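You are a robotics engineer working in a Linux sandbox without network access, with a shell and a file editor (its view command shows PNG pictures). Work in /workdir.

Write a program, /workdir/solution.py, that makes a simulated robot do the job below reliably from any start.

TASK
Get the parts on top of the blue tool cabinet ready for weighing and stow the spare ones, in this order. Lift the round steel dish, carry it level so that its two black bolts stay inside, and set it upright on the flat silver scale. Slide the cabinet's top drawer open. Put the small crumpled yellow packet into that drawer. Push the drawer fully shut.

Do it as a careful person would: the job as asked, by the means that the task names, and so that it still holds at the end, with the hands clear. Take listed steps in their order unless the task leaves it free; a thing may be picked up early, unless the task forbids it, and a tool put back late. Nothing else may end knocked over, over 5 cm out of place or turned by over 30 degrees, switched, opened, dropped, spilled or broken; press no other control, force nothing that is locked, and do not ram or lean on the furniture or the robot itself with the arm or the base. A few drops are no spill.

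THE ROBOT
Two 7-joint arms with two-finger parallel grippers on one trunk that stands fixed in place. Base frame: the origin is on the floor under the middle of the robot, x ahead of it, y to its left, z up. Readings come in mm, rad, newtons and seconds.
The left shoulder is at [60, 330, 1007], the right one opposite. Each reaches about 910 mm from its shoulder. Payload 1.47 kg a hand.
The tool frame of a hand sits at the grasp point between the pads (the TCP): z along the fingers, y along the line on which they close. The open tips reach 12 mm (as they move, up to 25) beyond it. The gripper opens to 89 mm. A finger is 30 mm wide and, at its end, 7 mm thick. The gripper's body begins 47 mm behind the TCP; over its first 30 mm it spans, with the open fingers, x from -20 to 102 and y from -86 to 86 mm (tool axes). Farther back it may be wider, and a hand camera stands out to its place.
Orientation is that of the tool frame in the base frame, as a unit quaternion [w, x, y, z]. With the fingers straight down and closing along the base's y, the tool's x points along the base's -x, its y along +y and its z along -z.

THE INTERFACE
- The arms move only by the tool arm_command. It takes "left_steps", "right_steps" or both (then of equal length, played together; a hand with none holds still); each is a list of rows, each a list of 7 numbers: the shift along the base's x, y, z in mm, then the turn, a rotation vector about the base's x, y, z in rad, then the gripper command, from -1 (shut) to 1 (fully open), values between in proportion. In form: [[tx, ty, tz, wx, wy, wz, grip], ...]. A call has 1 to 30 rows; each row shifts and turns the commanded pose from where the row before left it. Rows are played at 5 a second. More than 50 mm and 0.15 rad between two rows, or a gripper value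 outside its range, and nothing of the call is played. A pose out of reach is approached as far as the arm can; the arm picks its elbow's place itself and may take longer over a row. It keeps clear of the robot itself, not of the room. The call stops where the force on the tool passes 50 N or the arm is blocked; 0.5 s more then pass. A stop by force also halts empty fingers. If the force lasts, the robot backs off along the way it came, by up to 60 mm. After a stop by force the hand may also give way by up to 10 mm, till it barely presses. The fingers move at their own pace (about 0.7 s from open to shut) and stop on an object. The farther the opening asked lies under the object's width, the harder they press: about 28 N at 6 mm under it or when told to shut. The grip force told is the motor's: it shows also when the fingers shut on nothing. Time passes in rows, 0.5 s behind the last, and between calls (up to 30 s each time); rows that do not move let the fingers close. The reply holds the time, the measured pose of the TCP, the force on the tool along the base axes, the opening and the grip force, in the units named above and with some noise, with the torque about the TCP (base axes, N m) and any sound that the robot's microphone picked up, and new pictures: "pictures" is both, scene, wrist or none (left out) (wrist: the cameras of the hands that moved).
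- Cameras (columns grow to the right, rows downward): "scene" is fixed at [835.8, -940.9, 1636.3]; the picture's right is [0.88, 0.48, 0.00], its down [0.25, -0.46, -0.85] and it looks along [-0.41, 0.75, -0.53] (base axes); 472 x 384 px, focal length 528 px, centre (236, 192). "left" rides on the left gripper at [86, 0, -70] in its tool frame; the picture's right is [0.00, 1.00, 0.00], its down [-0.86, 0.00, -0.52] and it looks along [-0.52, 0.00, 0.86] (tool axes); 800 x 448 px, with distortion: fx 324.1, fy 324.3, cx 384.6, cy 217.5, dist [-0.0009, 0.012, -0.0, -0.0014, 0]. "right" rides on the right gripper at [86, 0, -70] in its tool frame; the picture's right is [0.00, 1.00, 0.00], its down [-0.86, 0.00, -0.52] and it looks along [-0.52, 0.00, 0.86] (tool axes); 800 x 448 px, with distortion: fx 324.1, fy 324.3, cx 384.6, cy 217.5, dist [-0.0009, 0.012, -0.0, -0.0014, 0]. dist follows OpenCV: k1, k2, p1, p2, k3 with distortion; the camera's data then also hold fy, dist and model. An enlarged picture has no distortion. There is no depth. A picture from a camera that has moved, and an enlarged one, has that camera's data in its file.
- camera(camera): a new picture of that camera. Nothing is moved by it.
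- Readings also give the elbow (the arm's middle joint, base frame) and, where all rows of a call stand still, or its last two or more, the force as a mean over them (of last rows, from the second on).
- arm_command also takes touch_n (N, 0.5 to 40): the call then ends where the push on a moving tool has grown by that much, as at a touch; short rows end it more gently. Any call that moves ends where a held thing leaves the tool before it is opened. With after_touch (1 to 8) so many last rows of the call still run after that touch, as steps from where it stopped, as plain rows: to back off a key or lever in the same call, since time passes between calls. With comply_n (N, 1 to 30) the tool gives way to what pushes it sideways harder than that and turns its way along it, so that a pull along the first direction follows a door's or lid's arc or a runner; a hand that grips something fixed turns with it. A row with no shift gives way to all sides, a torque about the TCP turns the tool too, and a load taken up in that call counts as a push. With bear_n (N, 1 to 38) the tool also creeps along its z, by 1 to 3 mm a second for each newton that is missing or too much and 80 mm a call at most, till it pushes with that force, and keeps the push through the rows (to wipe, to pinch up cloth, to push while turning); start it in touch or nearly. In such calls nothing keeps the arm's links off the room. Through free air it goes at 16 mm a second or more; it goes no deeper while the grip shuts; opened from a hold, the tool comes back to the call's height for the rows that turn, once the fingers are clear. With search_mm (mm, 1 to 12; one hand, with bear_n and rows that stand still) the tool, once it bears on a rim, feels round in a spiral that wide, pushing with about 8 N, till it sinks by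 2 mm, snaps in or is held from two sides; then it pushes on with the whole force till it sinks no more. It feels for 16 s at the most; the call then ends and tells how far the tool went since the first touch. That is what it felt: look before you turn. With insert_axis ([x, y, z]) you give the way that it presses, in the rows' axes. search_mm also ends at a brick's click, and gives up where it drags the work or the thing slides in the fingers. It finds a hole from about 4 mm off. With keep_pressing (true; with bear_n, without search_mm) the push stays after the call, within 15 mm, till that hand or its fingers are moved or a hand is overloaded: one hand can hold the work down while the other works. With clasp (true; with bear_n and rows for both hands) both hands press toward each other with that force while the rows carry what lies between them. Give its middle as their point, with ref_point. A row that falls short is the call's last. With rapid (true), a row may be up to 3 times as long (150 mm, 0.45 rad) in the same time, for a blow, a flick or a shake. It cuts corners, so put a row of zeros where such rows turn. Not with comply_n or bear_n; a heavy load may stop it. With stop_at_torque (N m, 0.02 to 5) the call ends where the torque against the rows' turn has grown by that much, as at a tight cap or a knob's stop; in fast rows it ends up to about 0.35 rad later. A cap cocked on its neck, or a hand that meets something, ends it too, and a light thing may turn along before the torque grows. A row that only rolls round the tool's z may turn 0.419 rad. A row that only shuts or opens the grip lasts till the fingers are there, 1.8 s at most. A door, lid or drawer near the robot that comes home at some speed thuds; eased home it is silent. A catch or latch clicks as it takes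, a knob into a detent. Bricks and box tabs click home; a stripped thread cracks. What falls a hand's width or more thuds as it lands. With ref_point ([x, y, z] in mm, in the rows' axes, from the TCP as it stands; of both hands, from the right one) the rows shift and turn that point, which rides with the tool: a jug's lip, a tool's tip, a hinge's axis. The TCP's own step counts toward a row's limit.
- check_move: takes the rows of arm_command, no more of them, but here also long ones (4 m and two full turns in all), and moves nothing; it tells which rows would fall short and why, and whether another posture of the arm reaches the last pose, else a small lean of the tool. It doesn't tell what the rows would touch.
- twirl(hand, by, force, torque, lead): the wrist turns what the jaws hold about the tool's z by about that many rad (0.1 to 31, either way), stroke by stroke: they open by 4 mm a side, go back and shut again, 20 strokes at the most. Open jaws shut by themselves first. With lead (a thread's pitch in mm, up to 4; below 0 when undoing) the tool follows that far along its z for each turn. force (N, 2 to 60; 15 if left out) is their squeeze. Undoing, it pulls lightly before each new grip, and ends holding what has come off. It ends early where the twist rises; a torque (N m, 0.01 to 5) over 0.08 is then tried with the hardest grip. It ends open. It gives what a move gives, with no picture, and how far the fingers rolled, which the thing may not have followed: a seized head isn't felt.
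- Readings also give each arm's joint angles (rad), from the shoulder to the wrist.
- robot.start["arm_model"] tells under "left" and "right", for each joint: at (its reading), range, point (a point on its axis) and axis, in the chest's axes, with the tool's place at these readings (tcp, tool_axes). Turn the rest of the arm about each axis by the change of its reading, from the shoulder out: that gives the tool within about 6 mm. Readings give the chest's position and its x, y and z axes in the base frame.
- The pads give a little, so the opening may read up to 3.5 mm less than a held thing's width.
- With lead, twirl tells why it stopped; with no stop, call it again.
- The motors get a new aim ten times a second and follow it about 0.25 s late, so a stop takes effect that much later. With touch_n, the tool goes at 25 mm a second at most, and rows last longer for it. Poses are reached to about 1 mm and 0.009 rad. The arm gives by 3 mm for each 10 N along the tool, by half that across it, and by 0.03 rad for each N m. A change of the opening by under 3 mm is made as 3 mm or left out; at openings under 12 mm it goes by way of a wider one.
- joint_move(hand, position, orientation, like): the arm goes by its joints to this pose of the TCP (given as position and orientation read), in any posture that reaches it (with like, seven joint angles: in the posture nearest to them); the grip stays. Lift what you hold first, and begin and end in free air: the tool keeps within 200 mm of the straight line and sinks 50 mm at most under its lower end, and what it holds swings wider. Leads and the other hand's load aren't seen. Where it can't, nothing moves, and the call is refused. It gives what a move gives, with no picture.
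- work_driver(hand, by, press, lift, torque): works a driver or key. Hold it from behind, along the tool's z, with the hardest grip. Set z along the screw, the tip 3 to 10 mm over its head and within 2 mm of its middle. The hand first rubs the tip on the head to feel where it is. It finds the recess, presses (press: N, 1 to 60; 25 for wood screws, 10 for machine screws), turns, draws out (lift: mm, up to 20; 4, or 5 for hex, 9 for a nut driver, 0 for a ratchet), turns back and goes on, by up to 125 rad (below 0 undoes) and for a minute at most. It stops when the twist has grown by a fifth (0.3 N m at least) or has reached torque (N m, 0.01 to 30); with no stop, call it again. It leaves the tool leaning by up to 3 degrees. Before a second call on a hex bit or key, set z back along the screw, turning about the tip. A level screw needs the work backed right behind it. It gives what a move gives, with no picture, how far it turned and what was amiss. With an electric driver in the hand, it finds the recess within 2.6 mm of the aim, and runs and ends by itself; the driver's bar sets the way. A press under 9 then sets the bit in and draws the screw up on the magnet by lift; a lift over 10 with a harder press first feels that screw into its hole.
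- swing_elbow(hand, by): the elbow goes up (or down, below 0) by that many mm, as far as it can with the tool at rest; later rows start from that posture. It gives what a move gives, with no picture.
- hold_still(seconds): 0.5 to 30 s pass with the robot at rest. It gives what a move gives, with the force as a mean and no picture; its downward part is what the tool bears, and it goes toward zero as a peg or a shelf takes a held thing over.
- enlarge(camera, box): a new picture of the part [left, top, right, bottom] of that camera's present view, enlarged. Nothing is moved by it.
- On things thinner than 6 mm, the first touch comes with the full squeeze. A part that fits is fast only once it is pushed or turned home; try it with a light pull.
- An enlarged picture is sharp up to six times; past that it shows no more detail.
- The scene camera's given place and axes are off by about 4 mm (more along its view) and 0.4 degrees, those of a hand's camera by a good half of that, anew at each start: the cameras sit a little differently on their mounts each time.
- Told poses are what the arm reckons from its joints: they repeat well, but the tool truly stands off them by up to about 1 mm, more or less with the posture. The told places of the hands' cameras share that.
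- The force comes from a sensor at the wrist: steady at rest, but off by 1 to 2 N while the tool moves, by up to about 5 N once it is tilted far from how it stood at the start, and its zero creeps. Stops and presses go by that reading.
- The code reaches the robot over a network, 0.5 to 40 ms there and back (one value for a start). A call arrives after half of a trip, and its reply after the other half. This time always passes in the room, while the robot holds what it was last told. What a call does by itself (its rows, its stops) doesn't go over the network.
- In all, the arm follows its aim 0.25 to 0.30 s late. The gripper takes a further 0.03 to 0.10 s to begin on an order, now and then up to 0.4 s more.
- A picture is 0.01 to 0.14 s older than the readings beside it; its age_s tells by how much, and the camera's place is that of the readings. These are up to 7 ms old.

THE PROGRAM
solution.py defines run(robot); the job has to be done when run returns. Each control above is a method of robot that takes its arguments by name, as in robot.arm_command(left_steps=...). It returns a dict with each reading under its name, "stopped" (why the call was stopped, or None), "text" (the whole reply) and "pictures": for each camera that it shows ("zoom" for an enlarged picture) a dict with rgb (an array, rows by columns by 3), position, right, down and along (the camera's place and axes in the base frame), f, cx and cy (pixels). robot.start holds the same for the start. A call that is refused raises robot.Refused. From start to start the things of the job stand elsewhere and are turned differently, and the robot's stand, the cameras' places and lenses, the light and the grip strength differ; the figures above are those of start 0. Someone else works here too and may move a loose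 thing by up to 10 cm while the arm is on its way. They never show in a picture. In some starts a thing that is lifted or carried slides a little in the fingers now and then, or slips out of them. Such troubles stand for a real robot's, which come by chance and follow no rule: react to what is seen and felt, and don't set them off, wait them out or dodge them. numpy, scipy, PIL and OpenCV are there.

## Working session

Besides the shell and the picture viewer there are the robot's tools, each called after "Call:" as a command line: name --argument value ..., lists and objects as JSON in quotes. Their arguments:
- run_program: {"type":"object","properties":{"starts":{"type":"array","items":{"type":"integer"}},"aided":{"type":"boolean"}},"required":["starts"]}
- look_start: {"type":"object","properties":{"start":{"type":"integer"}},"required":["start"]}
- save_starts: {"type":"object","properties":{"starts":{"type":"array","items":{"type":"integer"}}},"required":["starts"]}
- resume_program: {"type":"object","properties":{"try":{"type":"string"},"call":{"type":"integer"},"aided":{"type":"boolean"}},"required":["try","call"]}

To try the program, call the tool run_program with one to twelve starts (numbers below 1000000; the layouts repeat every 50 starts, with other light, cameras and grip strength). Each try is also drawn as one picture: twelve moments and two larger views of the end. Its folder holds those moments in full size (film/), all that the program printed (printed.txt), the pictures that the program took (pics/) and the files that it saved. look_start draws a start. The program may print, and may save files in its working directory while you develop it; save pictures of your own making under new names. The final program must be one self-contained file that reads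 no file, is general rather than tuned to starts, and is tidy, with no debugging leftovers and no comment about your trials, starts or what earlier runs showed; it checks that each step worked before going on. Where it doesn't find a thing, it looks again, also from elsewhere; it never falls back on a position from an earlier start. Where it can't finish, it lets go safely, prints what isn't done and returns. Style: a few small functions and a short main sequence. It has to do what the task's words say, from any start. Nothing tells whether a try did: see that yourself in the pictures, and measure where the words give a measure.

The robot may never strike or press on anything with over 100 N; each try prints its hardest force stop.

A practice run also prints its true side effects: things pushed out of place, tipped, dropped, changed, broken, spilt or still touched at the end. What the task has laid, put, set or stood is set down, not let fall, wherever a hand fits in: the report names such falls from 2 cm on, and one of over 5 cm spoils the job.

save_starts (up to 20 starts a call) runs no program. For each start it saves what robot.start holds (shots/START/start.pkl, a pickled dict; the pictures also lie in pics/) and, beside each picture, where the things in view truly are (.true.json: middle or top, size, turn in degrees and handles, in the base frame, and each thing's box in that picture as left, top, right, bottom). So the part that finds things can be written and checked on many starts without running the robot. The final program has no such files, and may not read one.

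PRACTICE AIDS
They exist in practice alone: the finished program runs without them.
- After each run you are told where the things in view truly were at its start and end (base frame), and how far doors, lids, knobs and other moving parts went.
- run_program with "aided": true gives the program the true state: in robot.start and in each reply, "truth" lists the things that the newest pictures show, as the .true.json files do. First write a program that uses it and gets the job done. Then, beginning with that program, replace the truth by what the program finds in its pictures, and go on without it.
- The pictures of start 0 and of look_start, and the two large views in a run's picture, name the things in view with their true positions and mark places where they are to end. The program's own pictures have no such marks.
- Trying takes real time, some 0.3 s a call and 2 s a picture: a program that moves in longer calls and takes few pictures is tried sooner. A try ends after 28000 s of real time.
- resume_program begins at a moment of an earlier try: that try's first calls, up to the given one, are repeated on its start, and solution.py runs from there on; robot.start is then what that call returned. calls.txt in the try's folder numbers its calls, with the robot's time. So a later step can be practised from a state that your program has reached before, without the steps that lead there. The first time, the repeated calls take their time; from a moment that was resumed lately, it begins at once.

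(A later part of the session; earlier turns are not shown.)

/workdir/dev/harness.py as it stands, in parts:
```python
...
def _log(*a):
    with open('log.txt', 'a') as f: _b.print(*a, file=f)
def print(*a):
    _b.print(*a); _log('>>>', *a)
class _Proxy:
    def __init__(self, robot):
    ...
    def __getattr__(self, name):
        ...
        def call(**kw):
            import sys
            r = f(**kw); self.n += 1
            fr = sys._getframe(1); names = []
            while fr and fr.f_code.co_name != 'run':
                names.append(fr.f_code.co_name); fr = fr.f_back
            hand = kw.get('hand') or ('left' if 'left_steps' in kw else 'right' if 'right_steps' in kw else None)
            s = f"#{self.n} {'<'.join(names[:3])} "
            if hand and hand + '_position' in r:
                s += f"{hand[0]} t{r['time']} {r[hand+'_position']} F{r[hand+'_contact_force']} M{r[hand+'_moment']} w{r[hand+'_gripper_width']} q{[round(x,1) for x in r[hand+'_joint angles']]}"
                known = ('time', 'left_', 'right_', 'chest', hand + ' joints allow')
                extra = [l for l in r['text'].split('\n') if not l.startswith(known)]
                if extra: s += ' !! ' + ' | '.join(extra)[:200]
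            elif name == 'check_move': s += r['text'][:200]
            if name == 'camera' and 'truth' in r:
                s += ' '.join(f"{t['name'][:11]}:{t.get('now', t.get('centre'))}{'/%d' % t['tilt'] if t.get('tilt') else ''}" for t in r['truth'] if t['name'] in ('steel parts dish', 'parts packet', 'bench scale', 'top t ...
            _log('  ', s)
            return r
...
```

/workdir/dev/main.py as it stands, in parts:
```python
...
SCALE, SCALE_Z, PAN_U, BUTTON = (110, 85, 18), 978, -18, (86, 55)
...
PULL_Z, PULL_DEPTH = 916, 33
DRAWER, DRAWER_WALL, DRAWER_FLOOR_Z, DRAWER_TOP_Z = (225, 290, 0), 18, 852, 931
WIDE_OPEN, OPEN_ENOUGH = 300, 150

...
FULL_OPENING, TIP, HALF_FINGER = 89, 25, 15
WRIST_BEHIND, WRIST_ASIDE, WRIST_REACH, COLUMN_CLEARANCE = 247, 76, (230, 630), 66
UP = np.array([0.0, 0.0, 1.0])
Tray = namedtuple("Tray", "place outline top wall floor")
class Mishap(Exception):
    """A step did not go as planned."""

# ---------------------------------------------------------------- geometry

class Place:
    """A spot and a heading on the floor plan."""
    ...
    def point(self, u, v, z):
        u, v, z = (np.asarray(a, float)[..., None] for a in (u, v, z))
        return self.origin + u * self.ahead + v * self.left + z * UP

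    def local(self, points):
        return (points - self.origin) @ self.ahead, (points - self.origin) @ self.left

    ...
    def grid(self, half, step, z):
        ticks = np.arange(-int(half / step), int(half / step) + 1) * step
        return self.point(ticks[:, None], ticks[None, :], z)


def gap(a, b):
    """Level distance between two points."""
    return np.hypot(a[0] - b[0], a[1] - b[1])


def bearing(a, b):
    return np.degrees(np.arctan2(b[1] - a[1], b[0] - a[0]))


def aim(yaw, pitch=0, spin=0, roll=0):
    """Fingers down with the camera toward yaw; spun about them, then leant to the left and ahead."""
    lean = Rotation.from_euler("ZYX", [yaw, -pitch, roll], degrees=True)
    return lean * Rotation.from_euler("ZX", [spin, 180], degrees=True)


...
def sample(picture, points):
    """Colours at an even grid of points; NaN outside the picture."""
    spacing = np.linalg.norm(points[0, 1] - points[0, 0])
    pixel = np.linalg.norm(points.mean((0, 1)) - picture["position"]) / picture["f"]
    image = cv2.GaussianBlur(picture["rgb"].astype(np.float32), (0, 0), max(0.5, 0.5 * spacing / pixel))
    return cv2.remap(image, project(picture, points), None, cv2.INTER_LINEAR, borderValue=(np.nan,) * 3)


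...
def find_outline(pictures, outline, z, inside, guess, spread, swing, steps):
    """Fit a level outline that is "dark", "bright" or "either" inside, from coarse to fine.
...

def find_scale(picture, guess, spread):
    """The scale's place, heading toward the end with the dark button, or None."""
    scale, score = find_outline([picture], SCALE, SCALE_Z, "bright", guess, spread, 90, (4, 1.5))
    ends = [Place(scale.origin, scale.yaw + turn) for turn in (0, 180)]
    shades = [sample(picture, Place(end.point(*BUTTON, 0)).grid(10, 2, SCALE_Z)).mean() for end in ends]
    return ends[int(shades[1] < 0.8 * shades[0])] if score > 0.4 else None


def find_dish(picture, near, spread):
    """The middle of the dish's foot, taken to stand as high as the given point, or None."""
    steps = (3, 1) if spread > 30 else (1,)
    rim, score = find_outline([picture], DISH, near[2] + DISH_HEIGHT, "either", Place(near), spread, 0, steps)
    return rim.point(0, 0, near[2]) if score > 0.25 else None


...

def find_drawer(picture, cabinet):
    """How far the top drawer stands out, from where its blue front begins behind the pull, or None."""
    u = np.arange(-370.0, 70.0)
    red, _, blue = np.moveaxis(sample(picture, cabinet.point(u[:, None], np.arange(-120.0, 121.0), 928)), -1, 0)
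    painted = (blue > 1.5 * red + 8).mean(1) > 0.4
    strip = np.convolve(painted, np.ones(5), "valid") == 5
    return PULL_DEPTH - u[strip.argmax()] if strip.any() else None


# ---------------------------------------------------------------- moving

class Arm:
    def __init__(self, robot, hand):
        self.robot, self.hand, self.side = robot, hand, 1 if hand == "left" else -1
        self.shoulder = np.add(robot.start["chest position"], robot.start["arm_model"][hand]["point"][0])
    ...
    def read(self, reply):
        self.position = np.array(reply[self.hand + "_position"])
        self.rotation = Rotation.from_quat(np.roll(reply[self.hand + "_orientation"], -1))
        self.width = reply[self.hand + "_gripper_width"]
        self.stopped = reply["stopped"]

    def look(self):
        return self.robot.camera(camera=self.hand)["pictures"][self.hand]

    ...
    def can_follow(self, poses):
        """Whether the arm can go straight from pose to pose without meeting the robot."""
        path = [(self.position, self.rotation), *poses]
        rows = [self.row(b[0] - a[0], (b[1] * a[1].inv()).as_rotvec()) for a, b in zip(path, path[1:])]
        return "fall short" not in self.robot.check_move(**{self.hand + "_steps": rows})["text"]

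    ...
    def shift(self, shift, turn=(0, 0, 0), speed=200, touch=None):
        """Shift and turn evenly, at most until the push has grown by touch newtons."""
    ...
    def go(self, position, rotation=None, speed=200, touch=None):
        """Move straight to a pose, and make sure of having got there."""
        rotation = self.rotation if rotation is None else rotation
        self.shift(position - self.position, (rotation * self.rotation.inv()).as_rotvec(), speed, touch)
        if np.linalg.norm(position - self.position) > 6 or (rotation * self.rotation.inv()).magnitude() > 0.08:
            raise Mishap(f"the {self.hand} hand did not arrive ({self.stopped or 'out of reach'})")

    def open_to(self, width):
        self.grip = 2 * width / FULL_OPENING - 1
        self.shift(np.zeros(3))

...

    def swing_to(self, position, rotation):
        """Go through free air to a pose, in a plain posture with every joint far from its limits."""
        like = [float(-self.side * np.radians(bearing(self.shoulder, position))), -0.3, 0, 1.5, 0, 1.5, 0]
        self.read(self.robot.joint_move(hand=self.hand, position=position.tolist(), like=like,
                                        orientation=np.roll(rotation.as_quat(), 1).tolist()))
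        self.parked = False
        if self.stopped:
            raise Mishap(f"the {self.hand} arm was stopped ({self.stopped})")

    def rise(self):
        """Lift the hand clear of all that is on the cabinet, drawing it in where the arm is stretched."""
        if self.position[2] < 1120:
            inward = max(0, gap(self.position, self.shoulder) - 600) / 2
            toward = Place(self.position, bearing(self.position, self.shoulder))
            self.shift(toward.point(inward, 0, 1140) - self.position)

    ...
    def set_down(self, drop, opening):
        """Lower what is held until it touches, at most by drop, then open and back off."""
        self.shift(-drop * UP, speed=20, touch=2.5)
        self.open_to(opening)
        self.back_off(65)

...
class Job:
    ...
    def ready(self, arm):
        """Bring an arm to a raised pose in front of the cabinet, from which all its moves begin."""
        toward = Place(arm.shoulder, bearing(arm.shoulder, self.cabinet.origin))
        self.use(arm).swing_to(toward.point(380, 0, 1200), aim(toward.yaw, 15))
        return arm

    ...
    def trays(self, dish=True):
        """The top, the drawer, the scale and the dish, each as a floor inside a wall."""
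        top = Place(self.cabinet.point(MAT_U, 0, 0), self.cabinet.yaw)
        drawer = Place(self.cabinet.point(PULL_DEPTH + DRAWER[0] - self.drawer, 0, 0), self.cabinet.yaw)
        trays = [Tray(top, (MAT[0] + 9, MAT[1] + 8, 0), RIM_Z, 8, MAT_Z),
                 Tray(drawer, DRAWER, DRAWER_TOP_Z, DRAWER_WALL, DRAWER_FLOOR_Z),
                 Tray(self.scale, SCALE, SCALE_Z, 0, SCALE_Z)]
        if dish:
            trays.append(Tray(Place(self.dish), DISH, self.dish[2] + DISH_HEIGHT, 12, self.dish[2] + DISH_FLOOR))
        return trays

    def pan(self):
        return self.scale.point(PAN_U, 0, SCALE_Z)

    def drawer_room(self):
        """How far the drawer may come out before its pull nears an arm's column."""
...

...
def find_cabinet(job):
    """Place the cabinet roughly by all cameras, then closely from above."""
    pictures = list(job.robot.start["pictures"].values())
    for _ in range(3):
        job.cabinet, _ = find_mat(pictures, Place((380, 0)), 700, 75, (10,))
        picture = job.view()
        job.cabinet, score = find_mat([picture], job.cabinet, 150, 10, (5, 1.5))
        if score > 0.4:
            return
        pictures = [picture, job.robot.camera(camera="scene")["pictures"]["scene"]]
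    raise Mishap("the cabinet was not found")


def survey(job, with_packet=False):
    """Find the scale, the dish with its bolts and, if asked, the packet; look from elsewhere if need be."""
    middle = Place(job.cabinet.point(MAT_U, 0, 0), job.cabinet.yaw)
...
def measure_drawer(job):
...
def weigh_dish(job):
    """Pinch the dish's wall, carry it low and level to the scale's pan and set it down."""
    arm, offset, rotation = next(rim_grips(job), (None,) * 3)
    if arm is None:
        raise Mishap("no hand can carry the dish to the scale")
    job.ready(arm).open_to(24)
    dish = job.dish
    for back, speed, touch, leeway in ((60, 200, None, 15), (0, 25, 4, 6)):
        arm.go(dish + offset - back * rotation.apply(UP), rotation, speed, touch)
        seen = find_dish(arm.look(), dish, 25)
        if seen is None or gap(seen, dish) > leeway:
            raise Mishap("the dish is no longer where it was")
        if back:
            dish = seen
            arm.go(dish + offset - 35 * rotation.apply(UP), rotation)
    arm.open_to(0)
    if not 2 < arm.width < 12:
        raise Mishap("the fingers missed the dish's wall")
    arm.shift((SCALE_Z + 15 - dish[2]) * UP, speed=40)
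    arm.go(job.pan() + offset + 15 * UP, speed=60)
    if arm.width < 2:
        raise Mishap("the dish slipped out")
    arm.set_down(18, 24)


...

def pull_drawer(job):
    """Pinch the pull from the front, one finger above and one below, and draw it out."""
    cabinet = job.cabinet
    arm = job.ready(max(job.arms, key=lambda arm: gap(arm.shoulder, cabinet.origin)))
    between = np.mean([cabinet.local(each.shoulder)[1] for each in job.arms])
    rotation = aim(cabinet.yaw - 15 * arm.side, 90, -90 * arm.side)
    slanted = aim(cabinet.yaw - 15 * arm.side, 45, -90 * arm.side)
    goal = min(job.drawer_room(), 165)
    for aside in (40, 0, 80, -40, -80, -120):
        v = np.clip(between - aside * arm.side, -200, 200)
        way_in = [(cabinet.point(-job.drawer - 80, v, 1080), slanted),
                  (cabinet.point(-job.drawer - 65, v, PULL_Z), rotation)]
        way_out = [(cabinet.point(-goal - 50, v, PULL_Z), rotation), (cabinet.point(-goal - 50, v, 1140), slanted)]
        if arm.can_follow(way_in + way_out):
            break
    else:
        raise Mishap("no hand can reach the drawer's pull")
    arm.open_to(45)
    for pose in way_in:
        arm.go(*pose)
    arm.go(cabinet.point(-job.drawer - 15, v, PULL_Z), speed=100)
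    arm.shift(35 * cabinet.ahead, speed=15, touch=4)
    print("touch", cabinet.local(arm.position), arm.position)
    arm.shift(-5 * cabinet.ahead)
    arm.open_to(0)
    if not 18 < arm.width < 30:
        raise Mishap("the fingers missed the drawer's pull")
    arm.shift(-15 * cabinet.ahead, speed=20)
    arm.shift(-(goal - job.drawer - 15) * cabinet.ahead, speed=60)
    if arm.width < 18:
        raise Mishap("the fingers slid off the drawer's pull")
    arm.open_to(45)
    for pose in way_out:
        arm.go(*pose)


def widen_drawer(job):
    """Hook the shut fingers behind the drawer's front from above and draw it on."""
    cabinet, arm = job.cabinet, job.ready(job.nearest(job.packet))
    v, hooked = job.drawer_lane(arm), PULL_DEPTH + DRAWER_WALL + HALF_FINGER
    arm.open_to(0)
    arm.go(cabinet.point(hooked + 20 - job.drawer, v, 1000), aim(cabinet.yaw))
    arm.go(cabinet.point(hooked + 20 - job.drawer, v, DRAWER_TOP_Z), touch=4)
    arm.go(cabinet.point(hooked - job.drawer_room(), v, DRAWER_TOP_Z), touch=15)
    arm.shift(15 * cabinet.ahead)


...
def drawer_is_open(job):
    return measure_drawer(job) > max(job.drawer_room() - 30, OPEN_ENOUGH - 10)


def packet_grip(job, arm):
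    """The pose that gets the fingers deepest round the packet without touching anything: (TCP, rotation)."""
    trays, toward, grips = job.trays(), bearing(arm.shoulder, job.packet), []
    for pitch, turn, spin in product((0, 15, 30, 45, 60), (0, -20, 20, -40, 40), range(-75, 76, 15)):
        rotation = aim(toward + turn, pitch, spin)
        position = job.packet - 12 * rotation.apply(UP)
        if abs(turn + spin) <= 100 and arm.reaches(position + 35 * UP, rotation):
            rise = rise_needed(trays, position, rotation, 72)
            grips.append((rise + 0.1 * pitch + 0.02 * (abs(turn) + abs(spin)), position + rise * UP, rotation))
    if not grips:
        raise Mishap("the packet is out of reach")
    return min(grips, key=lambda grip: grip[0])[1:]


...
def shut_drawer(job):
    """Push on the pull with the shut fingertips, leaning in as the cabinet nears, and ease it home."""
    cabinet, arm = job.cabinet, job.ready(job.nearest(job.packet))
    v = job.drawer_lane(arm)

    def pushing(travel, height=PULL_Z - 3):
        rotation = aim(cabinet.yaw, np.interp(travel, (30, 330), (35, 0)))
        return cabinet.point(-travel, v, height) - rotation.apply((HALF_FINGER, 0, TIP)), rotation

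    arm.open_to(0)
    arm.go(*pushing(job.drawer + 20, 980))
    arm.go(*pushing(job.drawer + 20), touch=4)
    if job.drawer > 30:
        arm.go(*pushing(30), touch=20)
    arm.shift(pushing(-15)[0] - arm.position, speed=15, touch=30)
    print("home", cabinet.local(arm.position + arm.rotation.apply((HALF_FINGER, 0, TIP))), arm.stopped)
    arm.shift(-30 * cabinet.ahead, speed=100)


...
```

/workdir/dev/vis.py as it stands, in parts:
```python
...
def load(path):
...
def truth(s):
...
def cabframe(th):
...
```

```bash
cd /workdir && python - <<'E'
s=open('dev/main.py').read()
def rep(a,b,n=1):
    global s
    assert s.count(a)>=1,a
    s=s.replace(a,b)
def between(a,b,new):
    global s
    i=s.index(a); j=s.index(b,i)
    s=s[:i]+new+s[j:]
rep("(225, 290, 0), 18, 852, 931","(225, 290, 0), 21, 852, 933")
rep("WIDE_OPEN, OPEN_ENOUGH = 300, 150","WIDE_OPEN, WALL_U = 300, 545")
rep("(230, 630), 66","(230, 642), 76")
between("def find_scale(","def find_dish(",'''def find_scale(picture, guess, spread):
    """The scale's place, or None. It heads as guessed unless its dark button shows at the other end."""
    scale, score = find_outline([picture], SCALE, SCALE_Z, "bright", guess, spread, 90, (4, 1.5))
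    ends = [Place(scale.origin, scale.yaw + turn) for turn in (0, 180)]
    shades = [sample(picture, Place(end.point(*BUTTON, 0)).grid(10, 2, SCALE_Z)).mean() for end in ends]
    return ends[int(spread > 200 and shades[1] < 0.8 * shades[0])] if score > 0.3 else None


''')
between("def find_drawer(","# ------",'''def find_drawer(picture, cabinet):
    """How far the top drawer stands out, from where its bright pull meets its blue front, or None."""
    u = np.arange(-380.0, 80.0)
    strip = cabinet.point(u[:, None], np.arange(-100.0, 101.0), PULL_Z + 12)
    red, _, blue = np.log(np.median(sample(picture, strip), 1) + 10).T
    painted = blue - red > np.nanmedian(blue - red) + 0.25
    begins = np.flatnonzero(np.convolve(painted, np.ones(6), "valid") == 6)
    if not len(begins):
        return None
    darkening = np.where(np.abs(u - u[begins[0]]) < 15, -np.gradient(red), 0)
    return PULL_DEPTH - u[np.nanargmax(darkening)]


''')
between("    def swing_to(","    def rise(",'''    def swing_to(self, position, rotation):
        """Go through free air to a pose, if possible in a posture with every joint far from its limits."""
        like = [float(-self.side * np.radians(bearing(self.shoulder, position))), -0.3, 0, 1.5, 0, 1.5, 0]
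        self.parked = False
        try:
            self.read(self.robot.joint_move(hand=self.hand, position=position.tolist(), like=like,
                                            orientation=np.roll(rotation.as_quat(), 1).tolist()))
        except self.robot.Refused:
            print("joint_move refused")
            self.go(position, rotation)
        if self.stopped:
            raise Mishap(f"the {self.hand} arm was stopped ({self.stopped})")

''')
rep('''                 Tray(self.scale, SCALE, SCALE_Z, 0, SCALE_Z)]''','''                 Tray(Place(self.cabinet.point(WALL_U + 100, 0, 0), self.cabinet.yaw), (100, 900, 0), 2000, 0, 2000),
                 Tray(self.scale, SCALE, SCALE_Z, 0, SCALE_Z)]''')
rep('''    arm.go(job.pan() + offset + 15 * UP, speed=60)
    if arm.width < 2:
        raise Mishap("the dish slipped out")
    arm.set_down(18, 24)
''','''    for _ in range(3):
        arm.go(job.pan() + offset + 15 * UP, speed=60)
        picture = arm.look()
        held = find_dish(picture, arm.position - offset, 25)
        if arm.width < 2:
            raise Mishap("the dish slipped out")
        job.scale = find_scale(picture, job.scale, 110) or job.scale
        offset = offset if held is None else arm.position - held
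        if gap(arm.position - offset, job.pan()) < 10:
            break
    arm.set_down(18, 24)
''')
between("def pull_drawer(","def widen_drawer(",'''def pull_drawer(job):
    """Pinch the pull from the front, one finger above and one below, and draw it out."""
    cabinet = job.cabinet
    arm = job.ready(max(job.arms, key=lambda arm: gap(arm.shoulder, cabinet.origin)))
    between = np.mean([cabinet.local(each.shoulder)[1] for each in job.arms])
    rotation = aim(cabinet.yaw - 15 * arm.side, 90, -90 * arm.side)
    slanted = aim(cabinet.yaw - 15 * arm.side, 45, -90 * arm.side)
    for aside in (40, 0, 80, -40, -80, -120):
        v = np.clip(between - aside * arm.side, -200, 200)
        way_in = [(cabinet.point(-job.drawer - 80, v, 1080), slanted),
                  (cabinet.point(-job.drawer - 65, v, PULL_Z), rotation)]
        if arm.can_follow(way_in + [(cabinet.point(-215, v, PULL_Z), rotation)]):
            break
    else:
        raise Mishap("no hand can reach the drawer's pull")
    arm.open_to(45)
    for pose in way_in:
        arm.go(*pose)
    arm.go(cabinet.point(-job.drawer - 15, v, PULL_Z), speed=100)
    arm.shift(40 * cabinet.ahead, speed=15, touch=4)
    felt = cabinet.local(arm.position)[0] + TIP - PULL_DEPTH
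    print("felt", felt, job.drawer)
    if arm.stopped and job.drawer < 8:
        job.cabinet = cabinet = Place(cabinet.point(felt, 0, 0), cabinet.yaw)
    arm.shift(-5 * cabinet.ahead)
    arm.open_to(0)
    if not 18 < arm.width < 30:
        raise Mishap("the fingers missed the drawer's pull")
    arm.shift(-15 * cabinet.ahead, speed=20)
    arm.go(cabinet.point(PULL_DEPTH - TIP - 5 - min(job.drawer_room(), 165), v, PULL_Z), speed=60)
    if arm.width < 18:
        raise Mishap("the fingers slid off the drawer's pull")
    arm.open_to(45)
    arm.shift(-45 * cabinet.ahead)
    arm.shift(220 * UP, (slanted * rotation.inv()).as_rotvec())


''')
rep("measure_drawer(job) > max(job.drawer_room() - 30, OPEN_ENOUGH - 10)","measure_drawer(job) > job.drawer_room() - 20")
rep("product((0, 15, 30, 45, 60), (0, -20","product((0, 15, 30, 45, 55, 65), (0, -20")
rep('''arm.stopped)
    arm.shift(-30''','''arm.stopped and 1)
    arm.shift(-30''')
rep('''print("home", cabinet.local(arm.position + arm.rotation.apply((HALF_FINGER, 0, TIP))),''','''print("home", cabinet.local(arm.position + arm.rotation.apply((HALF_FINGER, 0, TIP)))[0].round(1),''')
open('dev/main.py','w').write(s)
h=open('dev/harness.py').read()
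h=h.replace("""    _b.print(*a); _log('>>>', *a)""","""    _log('>>>', *a)
    if not str(a[0]).startswith(('felt', 'home')): _b.print(*a)""")
h=h.replace("""if extra: s += ' !! ' + ' | '.join(extra)[:200]""","""if extra: s += ' !! ' + ' | '.join(extra)[:300]
                for l in extra:
                    if not l.startswith(('stops so far', 'heard: click')) and 'as much as was asked' not in l: _b.print(f'#{self.n}', names[:3], l[:150])""")
open('dev/harness.py','w').write(h)
E
cat dev/main.py dev/harness.py > solution.py; cat > /tmp/a.py <<'E'
import sys,glob,json,re; sys.path.insert(0,'dev')
from main import *
import vis
cab=Place((504,-100),0)
for n,tr in (('032',0),('055',171.8),('070',304.6),('098',304.6),('112',0)):
    print(tr,find_drawer(vis.load(f'runs/008_start0/pics/{n}_right'),cab))
cab=Place((356.3,356.3),45)
for n,tr in (('033',0),('060',162),('087',162),('101',0)):
    print(tr,find_drawer(vis.load(f'runs/009_start8/pics/{n}_left'),cab))
E
python /tmp/a.py
```

```text
0 -15.0
171.8 171.0
304.6 304.0
304.6 305.0
0 -15.0
0 -16.0
162 158.0
162 158.0
0 -16.0
```

```bash
cd /workdir && cat > /tmp/a.py <<'E'
import sys,glob,json,re; sys.path.insert(0,'dev')
from main import *
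import vis
for f,cab in (('runs/008_start0/pics/032_right',Place((504,-100),0)),('runs/009_start8/pics/033_left',Place((356.3,356.3),45))):
    p=vis.load(f)
    u = np.arange(20, 64.0)
    s=np.median(sample(p, cab.point(u[:, None], np.arange(-100.0, 101.0), PULL_Z + 12)),1)
    print(' '.join(f'{a:.0f}:{r:.0f},{b:.0f}' for a,(r,g,b) in list(zip(u,s))[::2]))
    g=cab.point(np.arange(100,-40,-0.5)[:,None],np.arange(150,-150,-0.5),928)
    cv2.imwrite(f'/tmp/b{f[-1]}{cab.yaw}.png',sample(p,g)[:,:,::-1])
cv2.imwrite('/tmp/a.png',np.hstack([cv2.imread('/tmp/bt0.png'),cv2.imread('/tmp/bt45.png')]))
E
python /tmp/a.py
```

```text
20:124,109 22:124,109 24:121,106 26:114,101 28:108,95 30:105,93 32:100,94 34:85,93 36:66,89 38:67,97 40:51,90 42:38,81 44:36,78 46:35,69 48:24,41 50:19,21 52:24,20 54:28,22 56:30,24 58:32,26 60:33,27 62:33,27
20:137,116 22:135,115 24:134,114 26:130,111 28:123,106 30:116,101 32:113,100 34:107,102 36:86,97 38:74,102 40:71,107 42:55,98 44:48,92 46:46,87 48:42,71 50:27,37 52:26,24 54:31,24 56:34,26 58:37,29 60:39,30 62:39,30[ WARN:0@0.704] global loadsave.cpp:1063 imwrite_ Unsupported depth image for selected encoder is fallbacked to CV_8U.
```

View /tmp/a.png

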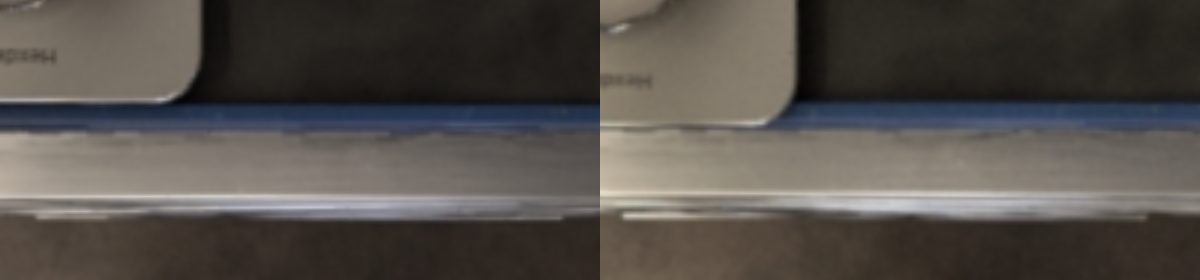

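```bash
cd /workdir && python - <<'E'
s=open('dev/main.py').read()
i=s.index("def find_drawer("); j=s.index("# ------",i)
s=s[:i]+'''def find_drawer(picture, cabinet):
    """How far the top drawer stands out, from where blue paint begins behind its pull, or None."""
    u = np.arange(-380.0, 80.0)
    strip = cabinet.point(u[:, None], np.arange(-120.0, 121.0), PULL_Z + 12)
    red, _, blue = np.moveaxis(np.log(sample(picture, strip) + 10), -1, 0)
    painted = (blue - red > np.nanmedian(blue - red) + 0.3).mean(1) > 0.3
    band = np.convolve(painted, np.ones(6), "valid") == 6
    return PULL_DEPTH + 2 - u[band.argmax()] if band.any() else None


'''+s[j:]
open('dev/main.py','w').write(s)
E
cat dev/main.py dev/harness.py > solution.py; cat > dev/t_drawer.py <<'E'
import sys,glob,json,re; sys.path.insert(0,'dev')
from main import *
import vis
for d in sorted(glob.glob('runs/'+sys.argv[1]+'*')):
    s=int(d.split('start')[1]); h,n,m=vis.cabframe(vis.truth(s%50)); cab=Place(h-2*n,np.degrees(np.arctan2(n[1],n[0])))
    looks=[l for l in open(d+'/log.txt') if re.match(r' +#\d+ look<',l)]
    pics=[p for p in sorted(glob.glob(d+'/pics/*.png')) if '/000_' not in p]
    out=[]
    for l,p in zip(looks,pics):
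        if 'measure_drawer' in l:
            t=re.search(r'top tool ca:(\S+)',l)
            out.append((t and t.group(1),find_drawer(vis.load(p[:-4]),cab)))
    print(s,' '.join(f'{a}:{b}' for a,b in out))
E
python dev/t_drawer.py 00[89]
```

```text
0 0.0:0.0 171.8:172.0 304.6:305.0 304.6:305.0 0.0:0.0
1 0.0:1.0 169.3:170.0 301.6:302.0 301.6:302.0 0.0:2.0
10 0.0:-3.0 171.5:169.0 212.2:210.0 212.2:210.0 0.0:-3.0
27 0.0:0.0 169.0:168.0 302.8:303.0
33 
6 0.0:-1.0 168.5:166.0 300.9:298.0 300.9:298.0 0.0:-2.0
8 0.0:-1.0 162.2:160.0 162.1:160.0 0.0:-1.0
```

Call:
run_program --starts '[2,3,4,5,7,8,9,11,27,28,33,36]' --aided true

```text
start 2: the program ran to its end; ended at 175 s after 92 calls; force stops 0; side effects: none; picture: runs/011_start2/film.png
truly, at the start (base frame, mm): steel parts dish middle [729.0, -130.0, 977.0], turned 90.0 degrees; bench scale pan top [691.0, 80.0, 978.0], turned 90.0 degrees; top tool cabinet drawer middle [669.0, -50.0, 872.0], slid to 0.0 (shut 0.0, open 375.0); parts packet middle [605.0, 231.0, 979.0], turned 34.0 degrees
truly, at the end (base frame, mm): steel parts dish middle [693.0, 79.0, 995.0], turned 91.0 degrees; bench scale pan top [691.0, 80.0, 978.0], turned 90.0 degrees; top tool cabinet drawer middle [669.0, -50.0, 872.0], slid to 0.0 (shut 0.0, open 375.0); parts packet middle [618.0, -7.0, 874.0], turned 48.0 degrees
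truly, parts that move: top tool cabinet drawer slides from 0 (shut) to 375 (open) mm: 0 at the start, 0 to 298.7 on the way, 0 at the end; second tool cabinet drawer slides from 0 (shut) to 375 (open) mm: 0 at the start, 0 to 0 on the way, 0 at the end; bench scale tare button slides from 0 (shut) to 2 (open) mm: -0 at the start, -0 to -0 on the way, -0 at the end; third tool cabinet drawer slides from 0 (shut) to 375 (open) mm: 0 at the start, 0 to 0 on the way, 0 at the end; fourth tool cabinet drawer slides from 0 (shut) to 375 (open) mm: 0 at the start, 0 to 0 on the way, 0 at the end
Trying again: the left hand did not arrive (out of reach).

start 3: the program ran to its end; ended at 182 s after 91 calls; force stops 0; side effects: none; picture: runs/011_start3/film.png
truly, at the start (base frame, mm): steel parts dish middle [678.0, -80.0, 977.0], turned 90.0 degrees; bench scale pan top [640.0, 130.0, 978.0], turned 90.0 degrees; top tool cabinet drawer middle [669.0, 0.0, 872.0], slid to 0.0 (shut 0.0, open 375.0); parts packet middle [786.0, 271.0, 979.0], turned 43.0 degrees; bench scale middle [658.0, 130.0, 969.0], turned 90.0 degrees; black bolt middle [667.0, -91.0, 978.0], turned 92.0 degrees; black bolt middle [678.0, -67.0, 978.0], turned 92.0 degrees; bench scale tare button middle [744.0, 185.0, 979.0], slid to -0.0 (shut 0.0, open 2.0)
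truly, at the end (base frame, mm): steel parts dish middle [638.0, 129.0, 995.0], turned 90.0 degrees; bench scale pan top [640.0, 130.0, 978.0], turned 90.0 degrees; top tool cabinet drawer middle [669.0, 0.0, 872.0], slid to 0.0 (shut 0.0, open 375.0)
truly, parts that move: top tool cabinet drawer slides from 0 (shut) to 375 (open) mm: 0 at the start, 0 to 298.5 on the way, 0 at the end; bench scale tare button slides from 0 (shut) to 2 (open) mm: -0 at the start, -0 to -0 on the way, -0 at the end; second tool cabinet drawer slides from 0 (shut) to 375 (open) mm: 0 at the start, 0 to 0 on the way, 0 at the end; third tool cabinet drawer slides from 0 (shut) to 375 (open) mm: 0 at the start, 0 to 0 on the way, 0 at the end; fourth tool cabinet drawer slides from 0 (shut) to 375 (open) mm: 0 at the start, 0 to 0 on the way, 0 at the end
Trying again: the right hand did not arrive (out of reach).

start 4: the program ran to its end; ended at 180 s after 91 calls; force stops 0; side effects: none; picture: runs/011_start4/film.png
truly, at the start (base frame, mm): steel parts dish middle [662.0, -180.0, 977.0], turned 90.0 degrees; bench scale pan top [627.0, 30.0, 978.0], turned 90.0 degrees; top tool cabinet drawer middle [669.0, -100.0, 872.0], slid to 0.0 (shut 0.0, open 375.0); parts packet middle [644.0, 202.0, 979.0], turned 168.0 degrees; bench scale middle [645.0, 30.0, 969.0], turned 90.0 degrees; black bolt middle [651.0, -192.0, 978.0], turned 92.0 degrees; black bolt middle [662.0, -167.0, 978.0], turned 92.0 degrees; bench scale tare button middle [731.0, 85.0, 979.0], slid to -0.0 (shut 0.0, open 2.0)
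truly, at the end (base frame, mm): steel parts dish middle [627.0, 29.0, 995.0], turned 92.0 degrees; bench scale pan top [627.0, 30.0, 978.0], turned 90.0 degrees; top tool cabinet drawer middle [669.0, -100.0, 872.0], slid to 0.0 (shut 0.0, open 375.0); parts packet middle [611.0, -6.0, 871.0], turned -117.0 degrees
truly, parts that move: top tool cabinet drawer slides from 0 (shut) to 375 (open) mm: 0 at the start, 0 to 298.8 on the way, 0 at the end; bench scale tare button slides from 0 (shut) to 2 (open) mm: -0 at the start, -0 to -0 on the way, -0 at the end; second tool cabinet drawer slides from 0 (shut) to 375 (open) mm: 0 at the start, 0 to 0 on the way, 0 at the end; third tool cabinet drawer slides from 0 (shut) to 375 (open) mm: 0 at the start, 0 to 0 on the way, 0 at the end; fourth tool cabinet drawer slides from 0 (shut) to 375 (open) mm: 0 at the start, 0 to 0 on the way, 0 at the end

start 5: the program ran to its end; ended at 272 s after 154 calls; force stops 0; side effects: none; picture: runs/011_start5/film.png
truly, at the start (base frame, mm): steel parts dish middle [677.0, -180.0, 977.0], turned 90.0 degrees; bench scale pan top [639.0, 30.0, 978.0], turned 90.0 degrees; top tool cabinet drawer middle [669.0, -100.0, 872.0], slid to 0.0 (shut 0.0, open 375.0); parts packet middle [821.0, 136.0, 979.0], turned -33.0 degrees; black bolt middle [666.0, -192.0, 978.0], turned 92.0 degrees; bench scale middle [657.0, 30.0, 969.0], turned 90.0 degrees; black bolt middle [677.0, -167.0, 978.0], turned 92.0 degrees; bench scale tare button middle [743.0, 85.0, 979.0], slid to -0.0 (shut 0.0, open 2.0)
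truly, at the end (base frame, mm): steel parts dish middle [652.0, 22.0, 995.0], turned 90.0 degrees; bench scale pan top [639.0, 30.0, 978.0], turned 90.0 degrees; top tool cabinet drawer middle [669.0, -100.0, 872.0], slid to 0.0 (shut 0.0, open 375.0); parts packet middle [626.0, -9.0, 871.0], turned -14.0 degrees
truly, parts that move: top tool cabinet drawer slides from 0 (shut) to 375 (open) mm: 0 at the start, 0 to 299.3 on the way, 0 at the end; bench scale tare button slides from 0 (shut) to 2 (open) mm: -0 at the start, -0 to -0 on the way, -0 at the end; second tool cabinet drawer slides from 0 (shut) to 375 (open) mm: 0 at the start, 0 to 0 on the way, 0 at the end; third tool cabinet drawer slides from 0 (shut) to 375 (open) mm: 0 at the start, 0 to 0 on the way, 0 at the end; fourth tool cabinet drawer slides from 0 (shut) to 375 (open) mm: 0 at the start, 0 to 0 on the way, 0 at the end
Trying again: the dish is no longer where it was.
Trying again: the dish is no longer where it was.
Trying again: the dish is no longer where it was.
Trying again: the dish is no longer where it was.
Trying again: the dish is no longer where it was.
Trying again: the left hand did not arrive (out of reach).

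start 7: the program ran to its end; ended at 179 s after 90 calls; force stops 0; side effects: none; picture: runs/011_start7/film.png
truly, at the start (base frame, mm): steel parts dish middle [734.0, -80.0, 977.0], turned 90.0 degrees; bench scale pan top [696.0, 130.0, 978.0], turned 90.0 degrees; top tool cabinet drawer middle [669.0, 0.0, 872.0], slid to 0.0 (shut 0.0, open 375.0); parts packet middle [663.0, 300.0, 979.0], turned -113.0 degrees; black bolt middle [723.0, -92.0, 978.0], turned 92.0 degrees; black bolt middle [734.0, -67.0, 978.0], turned 92.0 degrees
truly, at the end (base frame, mm): steel parts dish middle [695.0, 130.0, 995.0], turned 91.0 degrees; bench scale pan top [696.0, 130.0, 978.0], turned 90.0 degrees; top tool cabinet drawer middle [669.0, 0.0, 872.0], slid to -0.0 (shut 0.0, open 375.0)
truly, parts that move: top tool cabinet drawer slides from 0 (shut) to 375 (open) mm: 0 at the start, 0 to 297.9 on the way, -0 at the end; bench scale tare button slides from 0 (shut) to 2 (open) mm: -0 at the start, -0 to -0 on the way, -0 at the end; second tool cabinet drawer slides from 0 (shut) to 375 (open) mm: 0 at the start, 0 to 0 on the way, 0 at the end; third tool cabinet drawer slides from 0 (shut) to 375 (open) mm: 0 at the start, 0 to 0 on the way, 0 at the end; fourth tool cabinet drawer slides from 0 (shut) to 375 (open) mm: 0 at the start, 0 to 0 on the way, 0 at the end

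start 8: the program ran to its end; ended at 148 s after 81 calls; force stops 0; side effects: parts packet tipped; picture: runs/011_start8/film.png
truly, at the start (base frame, mm): steel parts dish middle [526.0, 413.0, 977.0], turned 135.0 degrees; bench scale pan top [351.0, 535.0, 978.0], turned 135.0 degrees; top tool cabinet drawer middle [473.0, 473.0, 872.0], slid to 0.0 (shut 0.0, open 375.0); parts packet middle [337.0, 742.0, 979.0], turned 64.0 degrees; bench scale middle [363.0, 547.0, 969.0], turned 135.0 degrees; black bolt middle [517.0, 422.0, 978.0], turned 137.0 degrees; black bolt middle [527.0, 397.0, 978.0], turned 137.0 degrees; bench scale tare button middle [385.0, 647.0, 979.0], slid to -0.0 (shut 0.0, open 2.0)
truly, at the end (base frame, mm): steel parts dish middle [362.0, 534.0, 995.0], turned 138.0 degrees; bench scale pan top [351.0, 535.0, 978.0], turned 135.0 degrees; top tool cabinet drawer middle [473.0, 473.0, 872.0], slid to 0.0 (shut 0.0, open 375.0); black bolt middle [351.0, 543.0, 996.0], turned 141.0 degrees; black bolt middle [363.0, 518.0, 996.0], turned 141.0 degrees; bench scale tare button middle [385.0, 647.0, 979.0], slid to -0.0 (shut 0.0, open 2.0); bench scale middle [363.0, 547.0, 969.0], turned 135.0 degrees
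truly, parts that move: top tool cabinet drawer slides from 0 (shut) to 375 (open) mm: 0 at the start, 0 to 156.3 on the way, 0 at the end; bench scale tare button slides from 0 (shut) to 2 (open) mm: -0 at the start, -0 to -0 on the way, -0 at the end; second tool cabinet drawer slides from 0 (shut) to 375 (open) mm: 0 at the start, 0 to 0 on the way, 0 at the end; third tool cabinet drawer slides from 0 (shut) to 375 (open) mm: 0 at the start, 0 to 0 on the way, 0 at the end; fourth tool cabinet drawer slides from 0 (shut) to 375 (open) mm: 0 at the start, 0 to 0 on the way, 0 at the end
#45 ['shift', 'pull_drawer', 'open_drawer'] right hand out of reach, approached as far as the arm can: row 6 (row 6: joint 1 at its end (1 is at the shoulder); short by 15.0 mm and 0.052 rad)
#62 ['shift', 'go', 'stow_packet'] heard: thud
#62 ['shift', 'go', 'stow_packet'] stopped in row 20 (left hand): the held thing left the tool; the commanded pose is now the measured one
Trying again: the left hand did not arrive (stopped in row 20 (left hand): the held thing left the tool; the commanded pose is now the measured one).

start 9: the program ran to its end; ended at 203 s after 94 calls; force stops 0; side effects: none; picture: runs/011_start9/film.png
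truly, at the start (base frame, mm): steel parts dish middle [731.0, -80.0, 977.0], turned 90.0 degrees; bench scale pan top [693.0, 130.0, 978.0], turned 90.0 degrees; top tool cabinet drawer middle [669.0, 0.0, 872.0], slid to 0.0 (shut 0.0, open 375.0); parts packet middle [734.0, 274.0, 979.0], turned -47.0 degrees
truly, at the end (base frame, mm): steel parts dish middle [691.0, 131.0, 995.0], turned 92.0 degrees; bench scale pan top [693.0, 130.0, 978.0], turned 90.0 degrees; top tool cabinet drawer middle [669.0, 0.0, 872.0], slid to 0.0 (shut 0.0, open 375.0); parts packet middle [613.0, -6.0, 871.0], turned -44.0 degrees
truly, parts that move: top tool cabinet drawer slides from 0 (shut) to 375 (open) mm: 0 at the start, 0 to 298.6 on the way, 0 at the end; bench scale tare button slides from 0 (shut) to 2 (open) mm: -0 at the start, -0 to -0 on the way, -0 at the end; second tool cabinet drawer slides from 0 (shut) to 375 (open) mm: 0 at the start, 0 to 0 on the way, 0 at the end; third tool cabinet drawer slides from 0 (shut) to 375 (open) mm: 0 at the start, 0 to 0 on the way, 0 at the end; fourth tool cabinet drawer slides from 0 (shut) to 375 (open) mm: 0 at the start, 0 to 0 on the way, 0 at the end
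Trying again: the left hand did not arrive (out of reach).

start 11: the program ran to its end; ended at 207 s after 106 calls; force stops 0; side effects: none; picture: runs/011_start11/film.png
truly, at the start (base frame, mm): steel parts dish middle [729.0, -130.0, 977.0], turned 90.0 degrees; bench scale pan top [691.0, 80.0, 978.0], turned 90.0 degrees; top tool cabinet drawer middle [669.0, -50.0, 872.0], slid to 0.0 (shut 0.0, open 375.0); parts packet middle [572.0, 215.0, 979.0], turned 32.0 degrees; bench scale middle [709.0, 80.0, 969.0], turned 90.0 degrees
truly, at the end (base frame, mm): steel parts dish middle [675.0, 83.0, 995.0], turned 85.0 degrees; bench scale pan top [691.0, 80.0, 978.0], turned 90.0 degrees; top tool cabinet drawer middle [669.0, -50.0, 872.0], slid to 0.0 (shut 0.0, open 375.0); parts packet middle [612.0, -5.0, 871.0], turned 106.0 degrees
truly, parts that move: top tool cabinet drawer slides from 0 (shut) to 375 (open) mm: 0 at the start, 0 to 298.7 on the way, 0 at the end; second tool cabinet drawer slides from 0 (shut) to 375 (open) mm: 0 at the start, 0 to 0 on the way, 0 at the end; bench scale tare button slides from 0 (shut) to 2 (open) mm: -0 at the start, -0 to -0 on the way, -0 at the end; third tool cabinet drawer slides from 0 (shut) to 375 (open) mm: 0 at the start, 0 to 0 on the way, 0 at the end; fourth tool cabinet drawer slides from 0 (shut) to 375 (open) mm: 0 at the start, 0 to 0 on the way, 0 at the end
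Trying again: the dish is no longer where it was.
Trying again: the left hand did not arrive (out of reach).

start 27: the program ran to its end; ended at 185 s after 91 calls; force stops 0; side effects: none; picture: runs/011_start27/film.png
truly, at the start (base frame, mm): steel parts dish middle [780.0, -130.0, 977.0], turned 90.0 degrees; bench scale pan top [742.0, 80.0, 978.0], turned 90.0 degrees; top tool cabinet drawer middle [719.0, -50.0, 872.0], slid to 0.0 (shut 0.0, open 375.0); parts packet middle [908.0, 230.0, 979.0], turned -7.0 degrees
truly, at the end (base frame, mm): steel parts dish middle [742.0, 77.0, 995.0], turned 90.0 degrees; bench scale pan top [742.0, 80.0, 978.0], turned 90.0 degrees; top tool cabinet drawer middle [719.0, -50.0, 872.0], slid to 0.0 (shut 0.0, open 375.0); parts packet middle [658.0, -3.0, 871.0], turned -15.0 degrees
truly, parts that move: top tool cabinet drawer slides from 0 (shut) to 375 (open) mm: 0 at the start, 0 to 298.8 on the way, 0 at the end; second tool cabinet drawer slides from 0 (shut) to 375 (open) mm: 0 at the start, 0 to 0 on the way, 0 at the end; bench scale tare button slides from 0 (shut) to 2 (open) mm: -0 at the start, -0 to -0 on the way, -0 at the end; third tool cabinet drawer slides from 0 (shut) to 375 (open) mm: 0 at the start, 0 to 0 on the way, 0 at the end; fourth tool cabinet drawer slides from 0 (shut) to 375 (open) mm: 0 at the start, 0 to 0 on the way, 0 at the end

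start 28: the program ran to its end; ended at 147 s after 80 calls; force stops 0; side effects: none; picture: runs/011_start28/film.png
truly, at the start (base frame, mm): steel parts dish middle [647.0, 392.0, 977.0], turned 135.0 degrees; bench scale pan top [472.0, 514.0, 978.0], turned 135.0 degrees; top tool cabinet drawer middle [544.0, 402.0, 872.0], slid to 0.0 (shut 0.0, open 375.0); parts packet middle [301.0, 578.0, 979.0], turned -141.0 degrees; bench scale middle [484.0, 527.0, 969.0], turned 135.0 degrees; bench scale tare button middle [506.0, 626.0, 979.0], slid to -0.0 (shut 0.0, open 2.0); black bolt middle [638.0, 401.0, 978.0], turned 137.0 degrees; black bolt middle [648.0, 377.0, 978.0], turned 137.0 degrees
truly, at the end (base frame, mm): steel parts dish middle [472.0, 514.0, 995.0], turned 135.0 degrees; bench scale pan top [472.0, 514.0, 978.0], turned 135.0 degrees; top tool cabinet drawer middle [544.0, 402.0, 872.0], slid to 0.0 (shut 0.0, open 375.0); black bolt middle [463.0, 523.0, 996.0], turned 136.0 degrees; black bolt middle [472.0, 498.0, 996.0], turned 136.0 degrees; bench scale middle [484.0, 527.0, 969.0], turned 135.0 degrees; bench scale tare button middle [506.0, 626.0, 979.0], slid to -0.0 (shut 0.0, open 2.0)
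truly, parts that move: top tool cabinet drawer slides from 0 (shut) to 375 (open) mm: 0 at the start, 0 to 156.4 on the way, 0 at the end; bench scale tare button slides from 0 (shut) to 2 (open) mm: -0 at the start, -0 to -0 on the way, -0 at the end; second tool cabinet drawer slides from 0 (shut) to 375 (open) mm: 0 at the start, 0 to 0 on the way, 0 at the end; third tool cabinet drawer slides from 0 (shut) to 375 (open) mm: 0 at the start, 0 to 0 on the way, 0 at the end; fourth tool cabinet drawer slides from 0 (shut) to 375 (open) mm: 0 at the start, 0 to 0 on the way, 0 at the end

start 33: the program ran to its end; ended at 153 s after 82 calls; force stops 0; side effects: none; picture: runs/011_start33/film.png
truly, at the start (base frame, mm): steel parts dish middle [428.0, -612.0, 977.0], turned 45.0 degrees; bench scale pan top [549.0, -436.0, 978.0], turned 45.0 degrees; top tool cabinet drawer middle [438.0, -509.0, 872.0], slid to 0.0 (shut 0.0, open 375.0); parts packet middle [675.0, -371.0, 979.0], turned 158.0 degrees; black bolt middle [412.0, -612.0, 978.0], turned 47.0 degrees; black bolt middle [437.0, -603.0, 978.0], turned 47.0 degrees; bench scale middle [562.0, -449.0, 969.0], turned 45.0 degrees
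truly, at the end (base frame, mm): steel parts dish middle [552.0, -440.0, 995.0], turned 46.0 degrees; bench scale pan top [549.0, -436.0, 978.0], turned 45.0 degrees; top tool cabinet drawer middle [438.0, -509.0, 872.0], slid to 0.0 (shut 0.0, open 375.0); parts packet middle [532.0, -354.0, 871.0], turned 125.0 degrees; oil can middle [449.0, -874.0, 1053.0], turned 65.0 degrees; black bolt middle [536.0, -441.0, 996.0], turned 47.0 degrees; black bolt middle [561.0, -431.0, 996.0], turned 47.0 degrees
truly, parts that move: top tool cabinet drawer slides from 0 (shut) to 375 (open) mm: 0 at the start, 0 to 155.8 on the way, 0 at the end; bench scale tare button slides from 0 (shut) to 2 (open) mm: -0 at the start, -0 to -0 on the way, -0 at the end; second tool cabinet drawer slides from 0 (shut) to 375 (open) mm: 0 at the start, 0 to 0 on the way, 0 at the end; third tool cabinet drawer slides from 0 (shut) to 375 (open) mm: 0 at the start, 0 to 0 on the way, 0 at the end; fourth tool cabinet drawer slides from 0 (shut) to 375 (open) mm: 0 at the start, 0 to 0 on the way, 0 at the end
joint_move refused
#26 ['shift', 'go', 'swing_to'] right hand out of reach, approached as far as the arm can: row 4 (row 4: joint 6 at its end (1 is at the shoulder); short by 0.0 mm and 0.052 rad)
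#43 ['shift', 'pull_drawer', 'open_drawer'] left hand out of reach, approached as far as the arm can: row 6 (row 6: joint 7 at its end (1 is at the shoulder); short by 7.0 mm and 0.017 rad)
#44 ['shift', 'rise', 'park'] left hand out of reach, approached as far as the arm can: row 1 (row 1: joint 7 at its end (1 is at the shoulder); short by 33.0 mm and 0.0 rad)

start 36: the program ran to its end; ended at 148 s after 81 calls; force stops 0; side effects: none; picture: runs/011_start36/film.png
truly, at the start (base frame, mm): steel parts dish middle [394.0, -578.0, 977.0], turned 45.0 degrees; bench scale pan top [515.0, -402.0, 978.0], turned 45.0 degrees; top tool cabinet drawer middle [438.0, -509.0, 872.0], slid to 0.0 (shut 0.0, open 375.0); parts packet middle [711.0, -354.0, 979.0], turned -148.0 degrees; black bolt middle [378.0, -578.0, 978.0], turned 47.0 degrees; black bolt middle [403.0, -569.0, 978.0], turned 47.0 degrees; bench scale middle [528.0, -415.0, 969.0], turned 45.0 degrees
truly, at the end (base frame, mm): steel parts dish middle [513.0, -400.0, 995.0], turned 43.0 degrees; bench scale pan top [515.0, -402.0, 978.0], turned 45.0 degrees; top tool cabinet drawer middle [438.0, -509.0, 872.0], slid to 0.0 (shut 0.0, open 375.0); oil can middle [415.0, -840.0, 1053.0], turned 65.0 degrees; black bolt middle [497.0, -400.0, 996.0], turned 44.0 degrees; black bolt middle [522.0, -392.0, 996.0], turned 45.0 degrees; bench scale middle [528.0, -415.0, 969.0], turned 45.0 degrees
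truly, parts that move: top tool cabinet drawer slides from 0 (shut) to 375 (open) mm: 0 at the start, 0 to 152.2 on the way, 0 at the end; bench scale tare button slides from 0 (shut) to 2 (open) mm: -0 at the start, -0 to -0 on the way, -0 at the end; second tool cabinet drawer slides from 0 (shut) to 375 (open) mm: 0 at the start, 0 to 0 on the way, 0 at the end; third tool cabinet drawer slides from 0 (shut) to 375 (open) mm: 0 at the start, 0 to 0 on the way, 0 at the end; fourth tool cabinet drawer slides from 0 (shut) to 375 (open) mm: 0 at the start, 0 to 0 on the way, 0 at the end
#43 ['shift', 'pull_drawer', 'open_drawer'] left hand out of reach, approached as far as the arm can: row 6 (row 6: joint 1 at its end (1 is at the shoulder); short by 16.0 mm and 0.052 rad)
```

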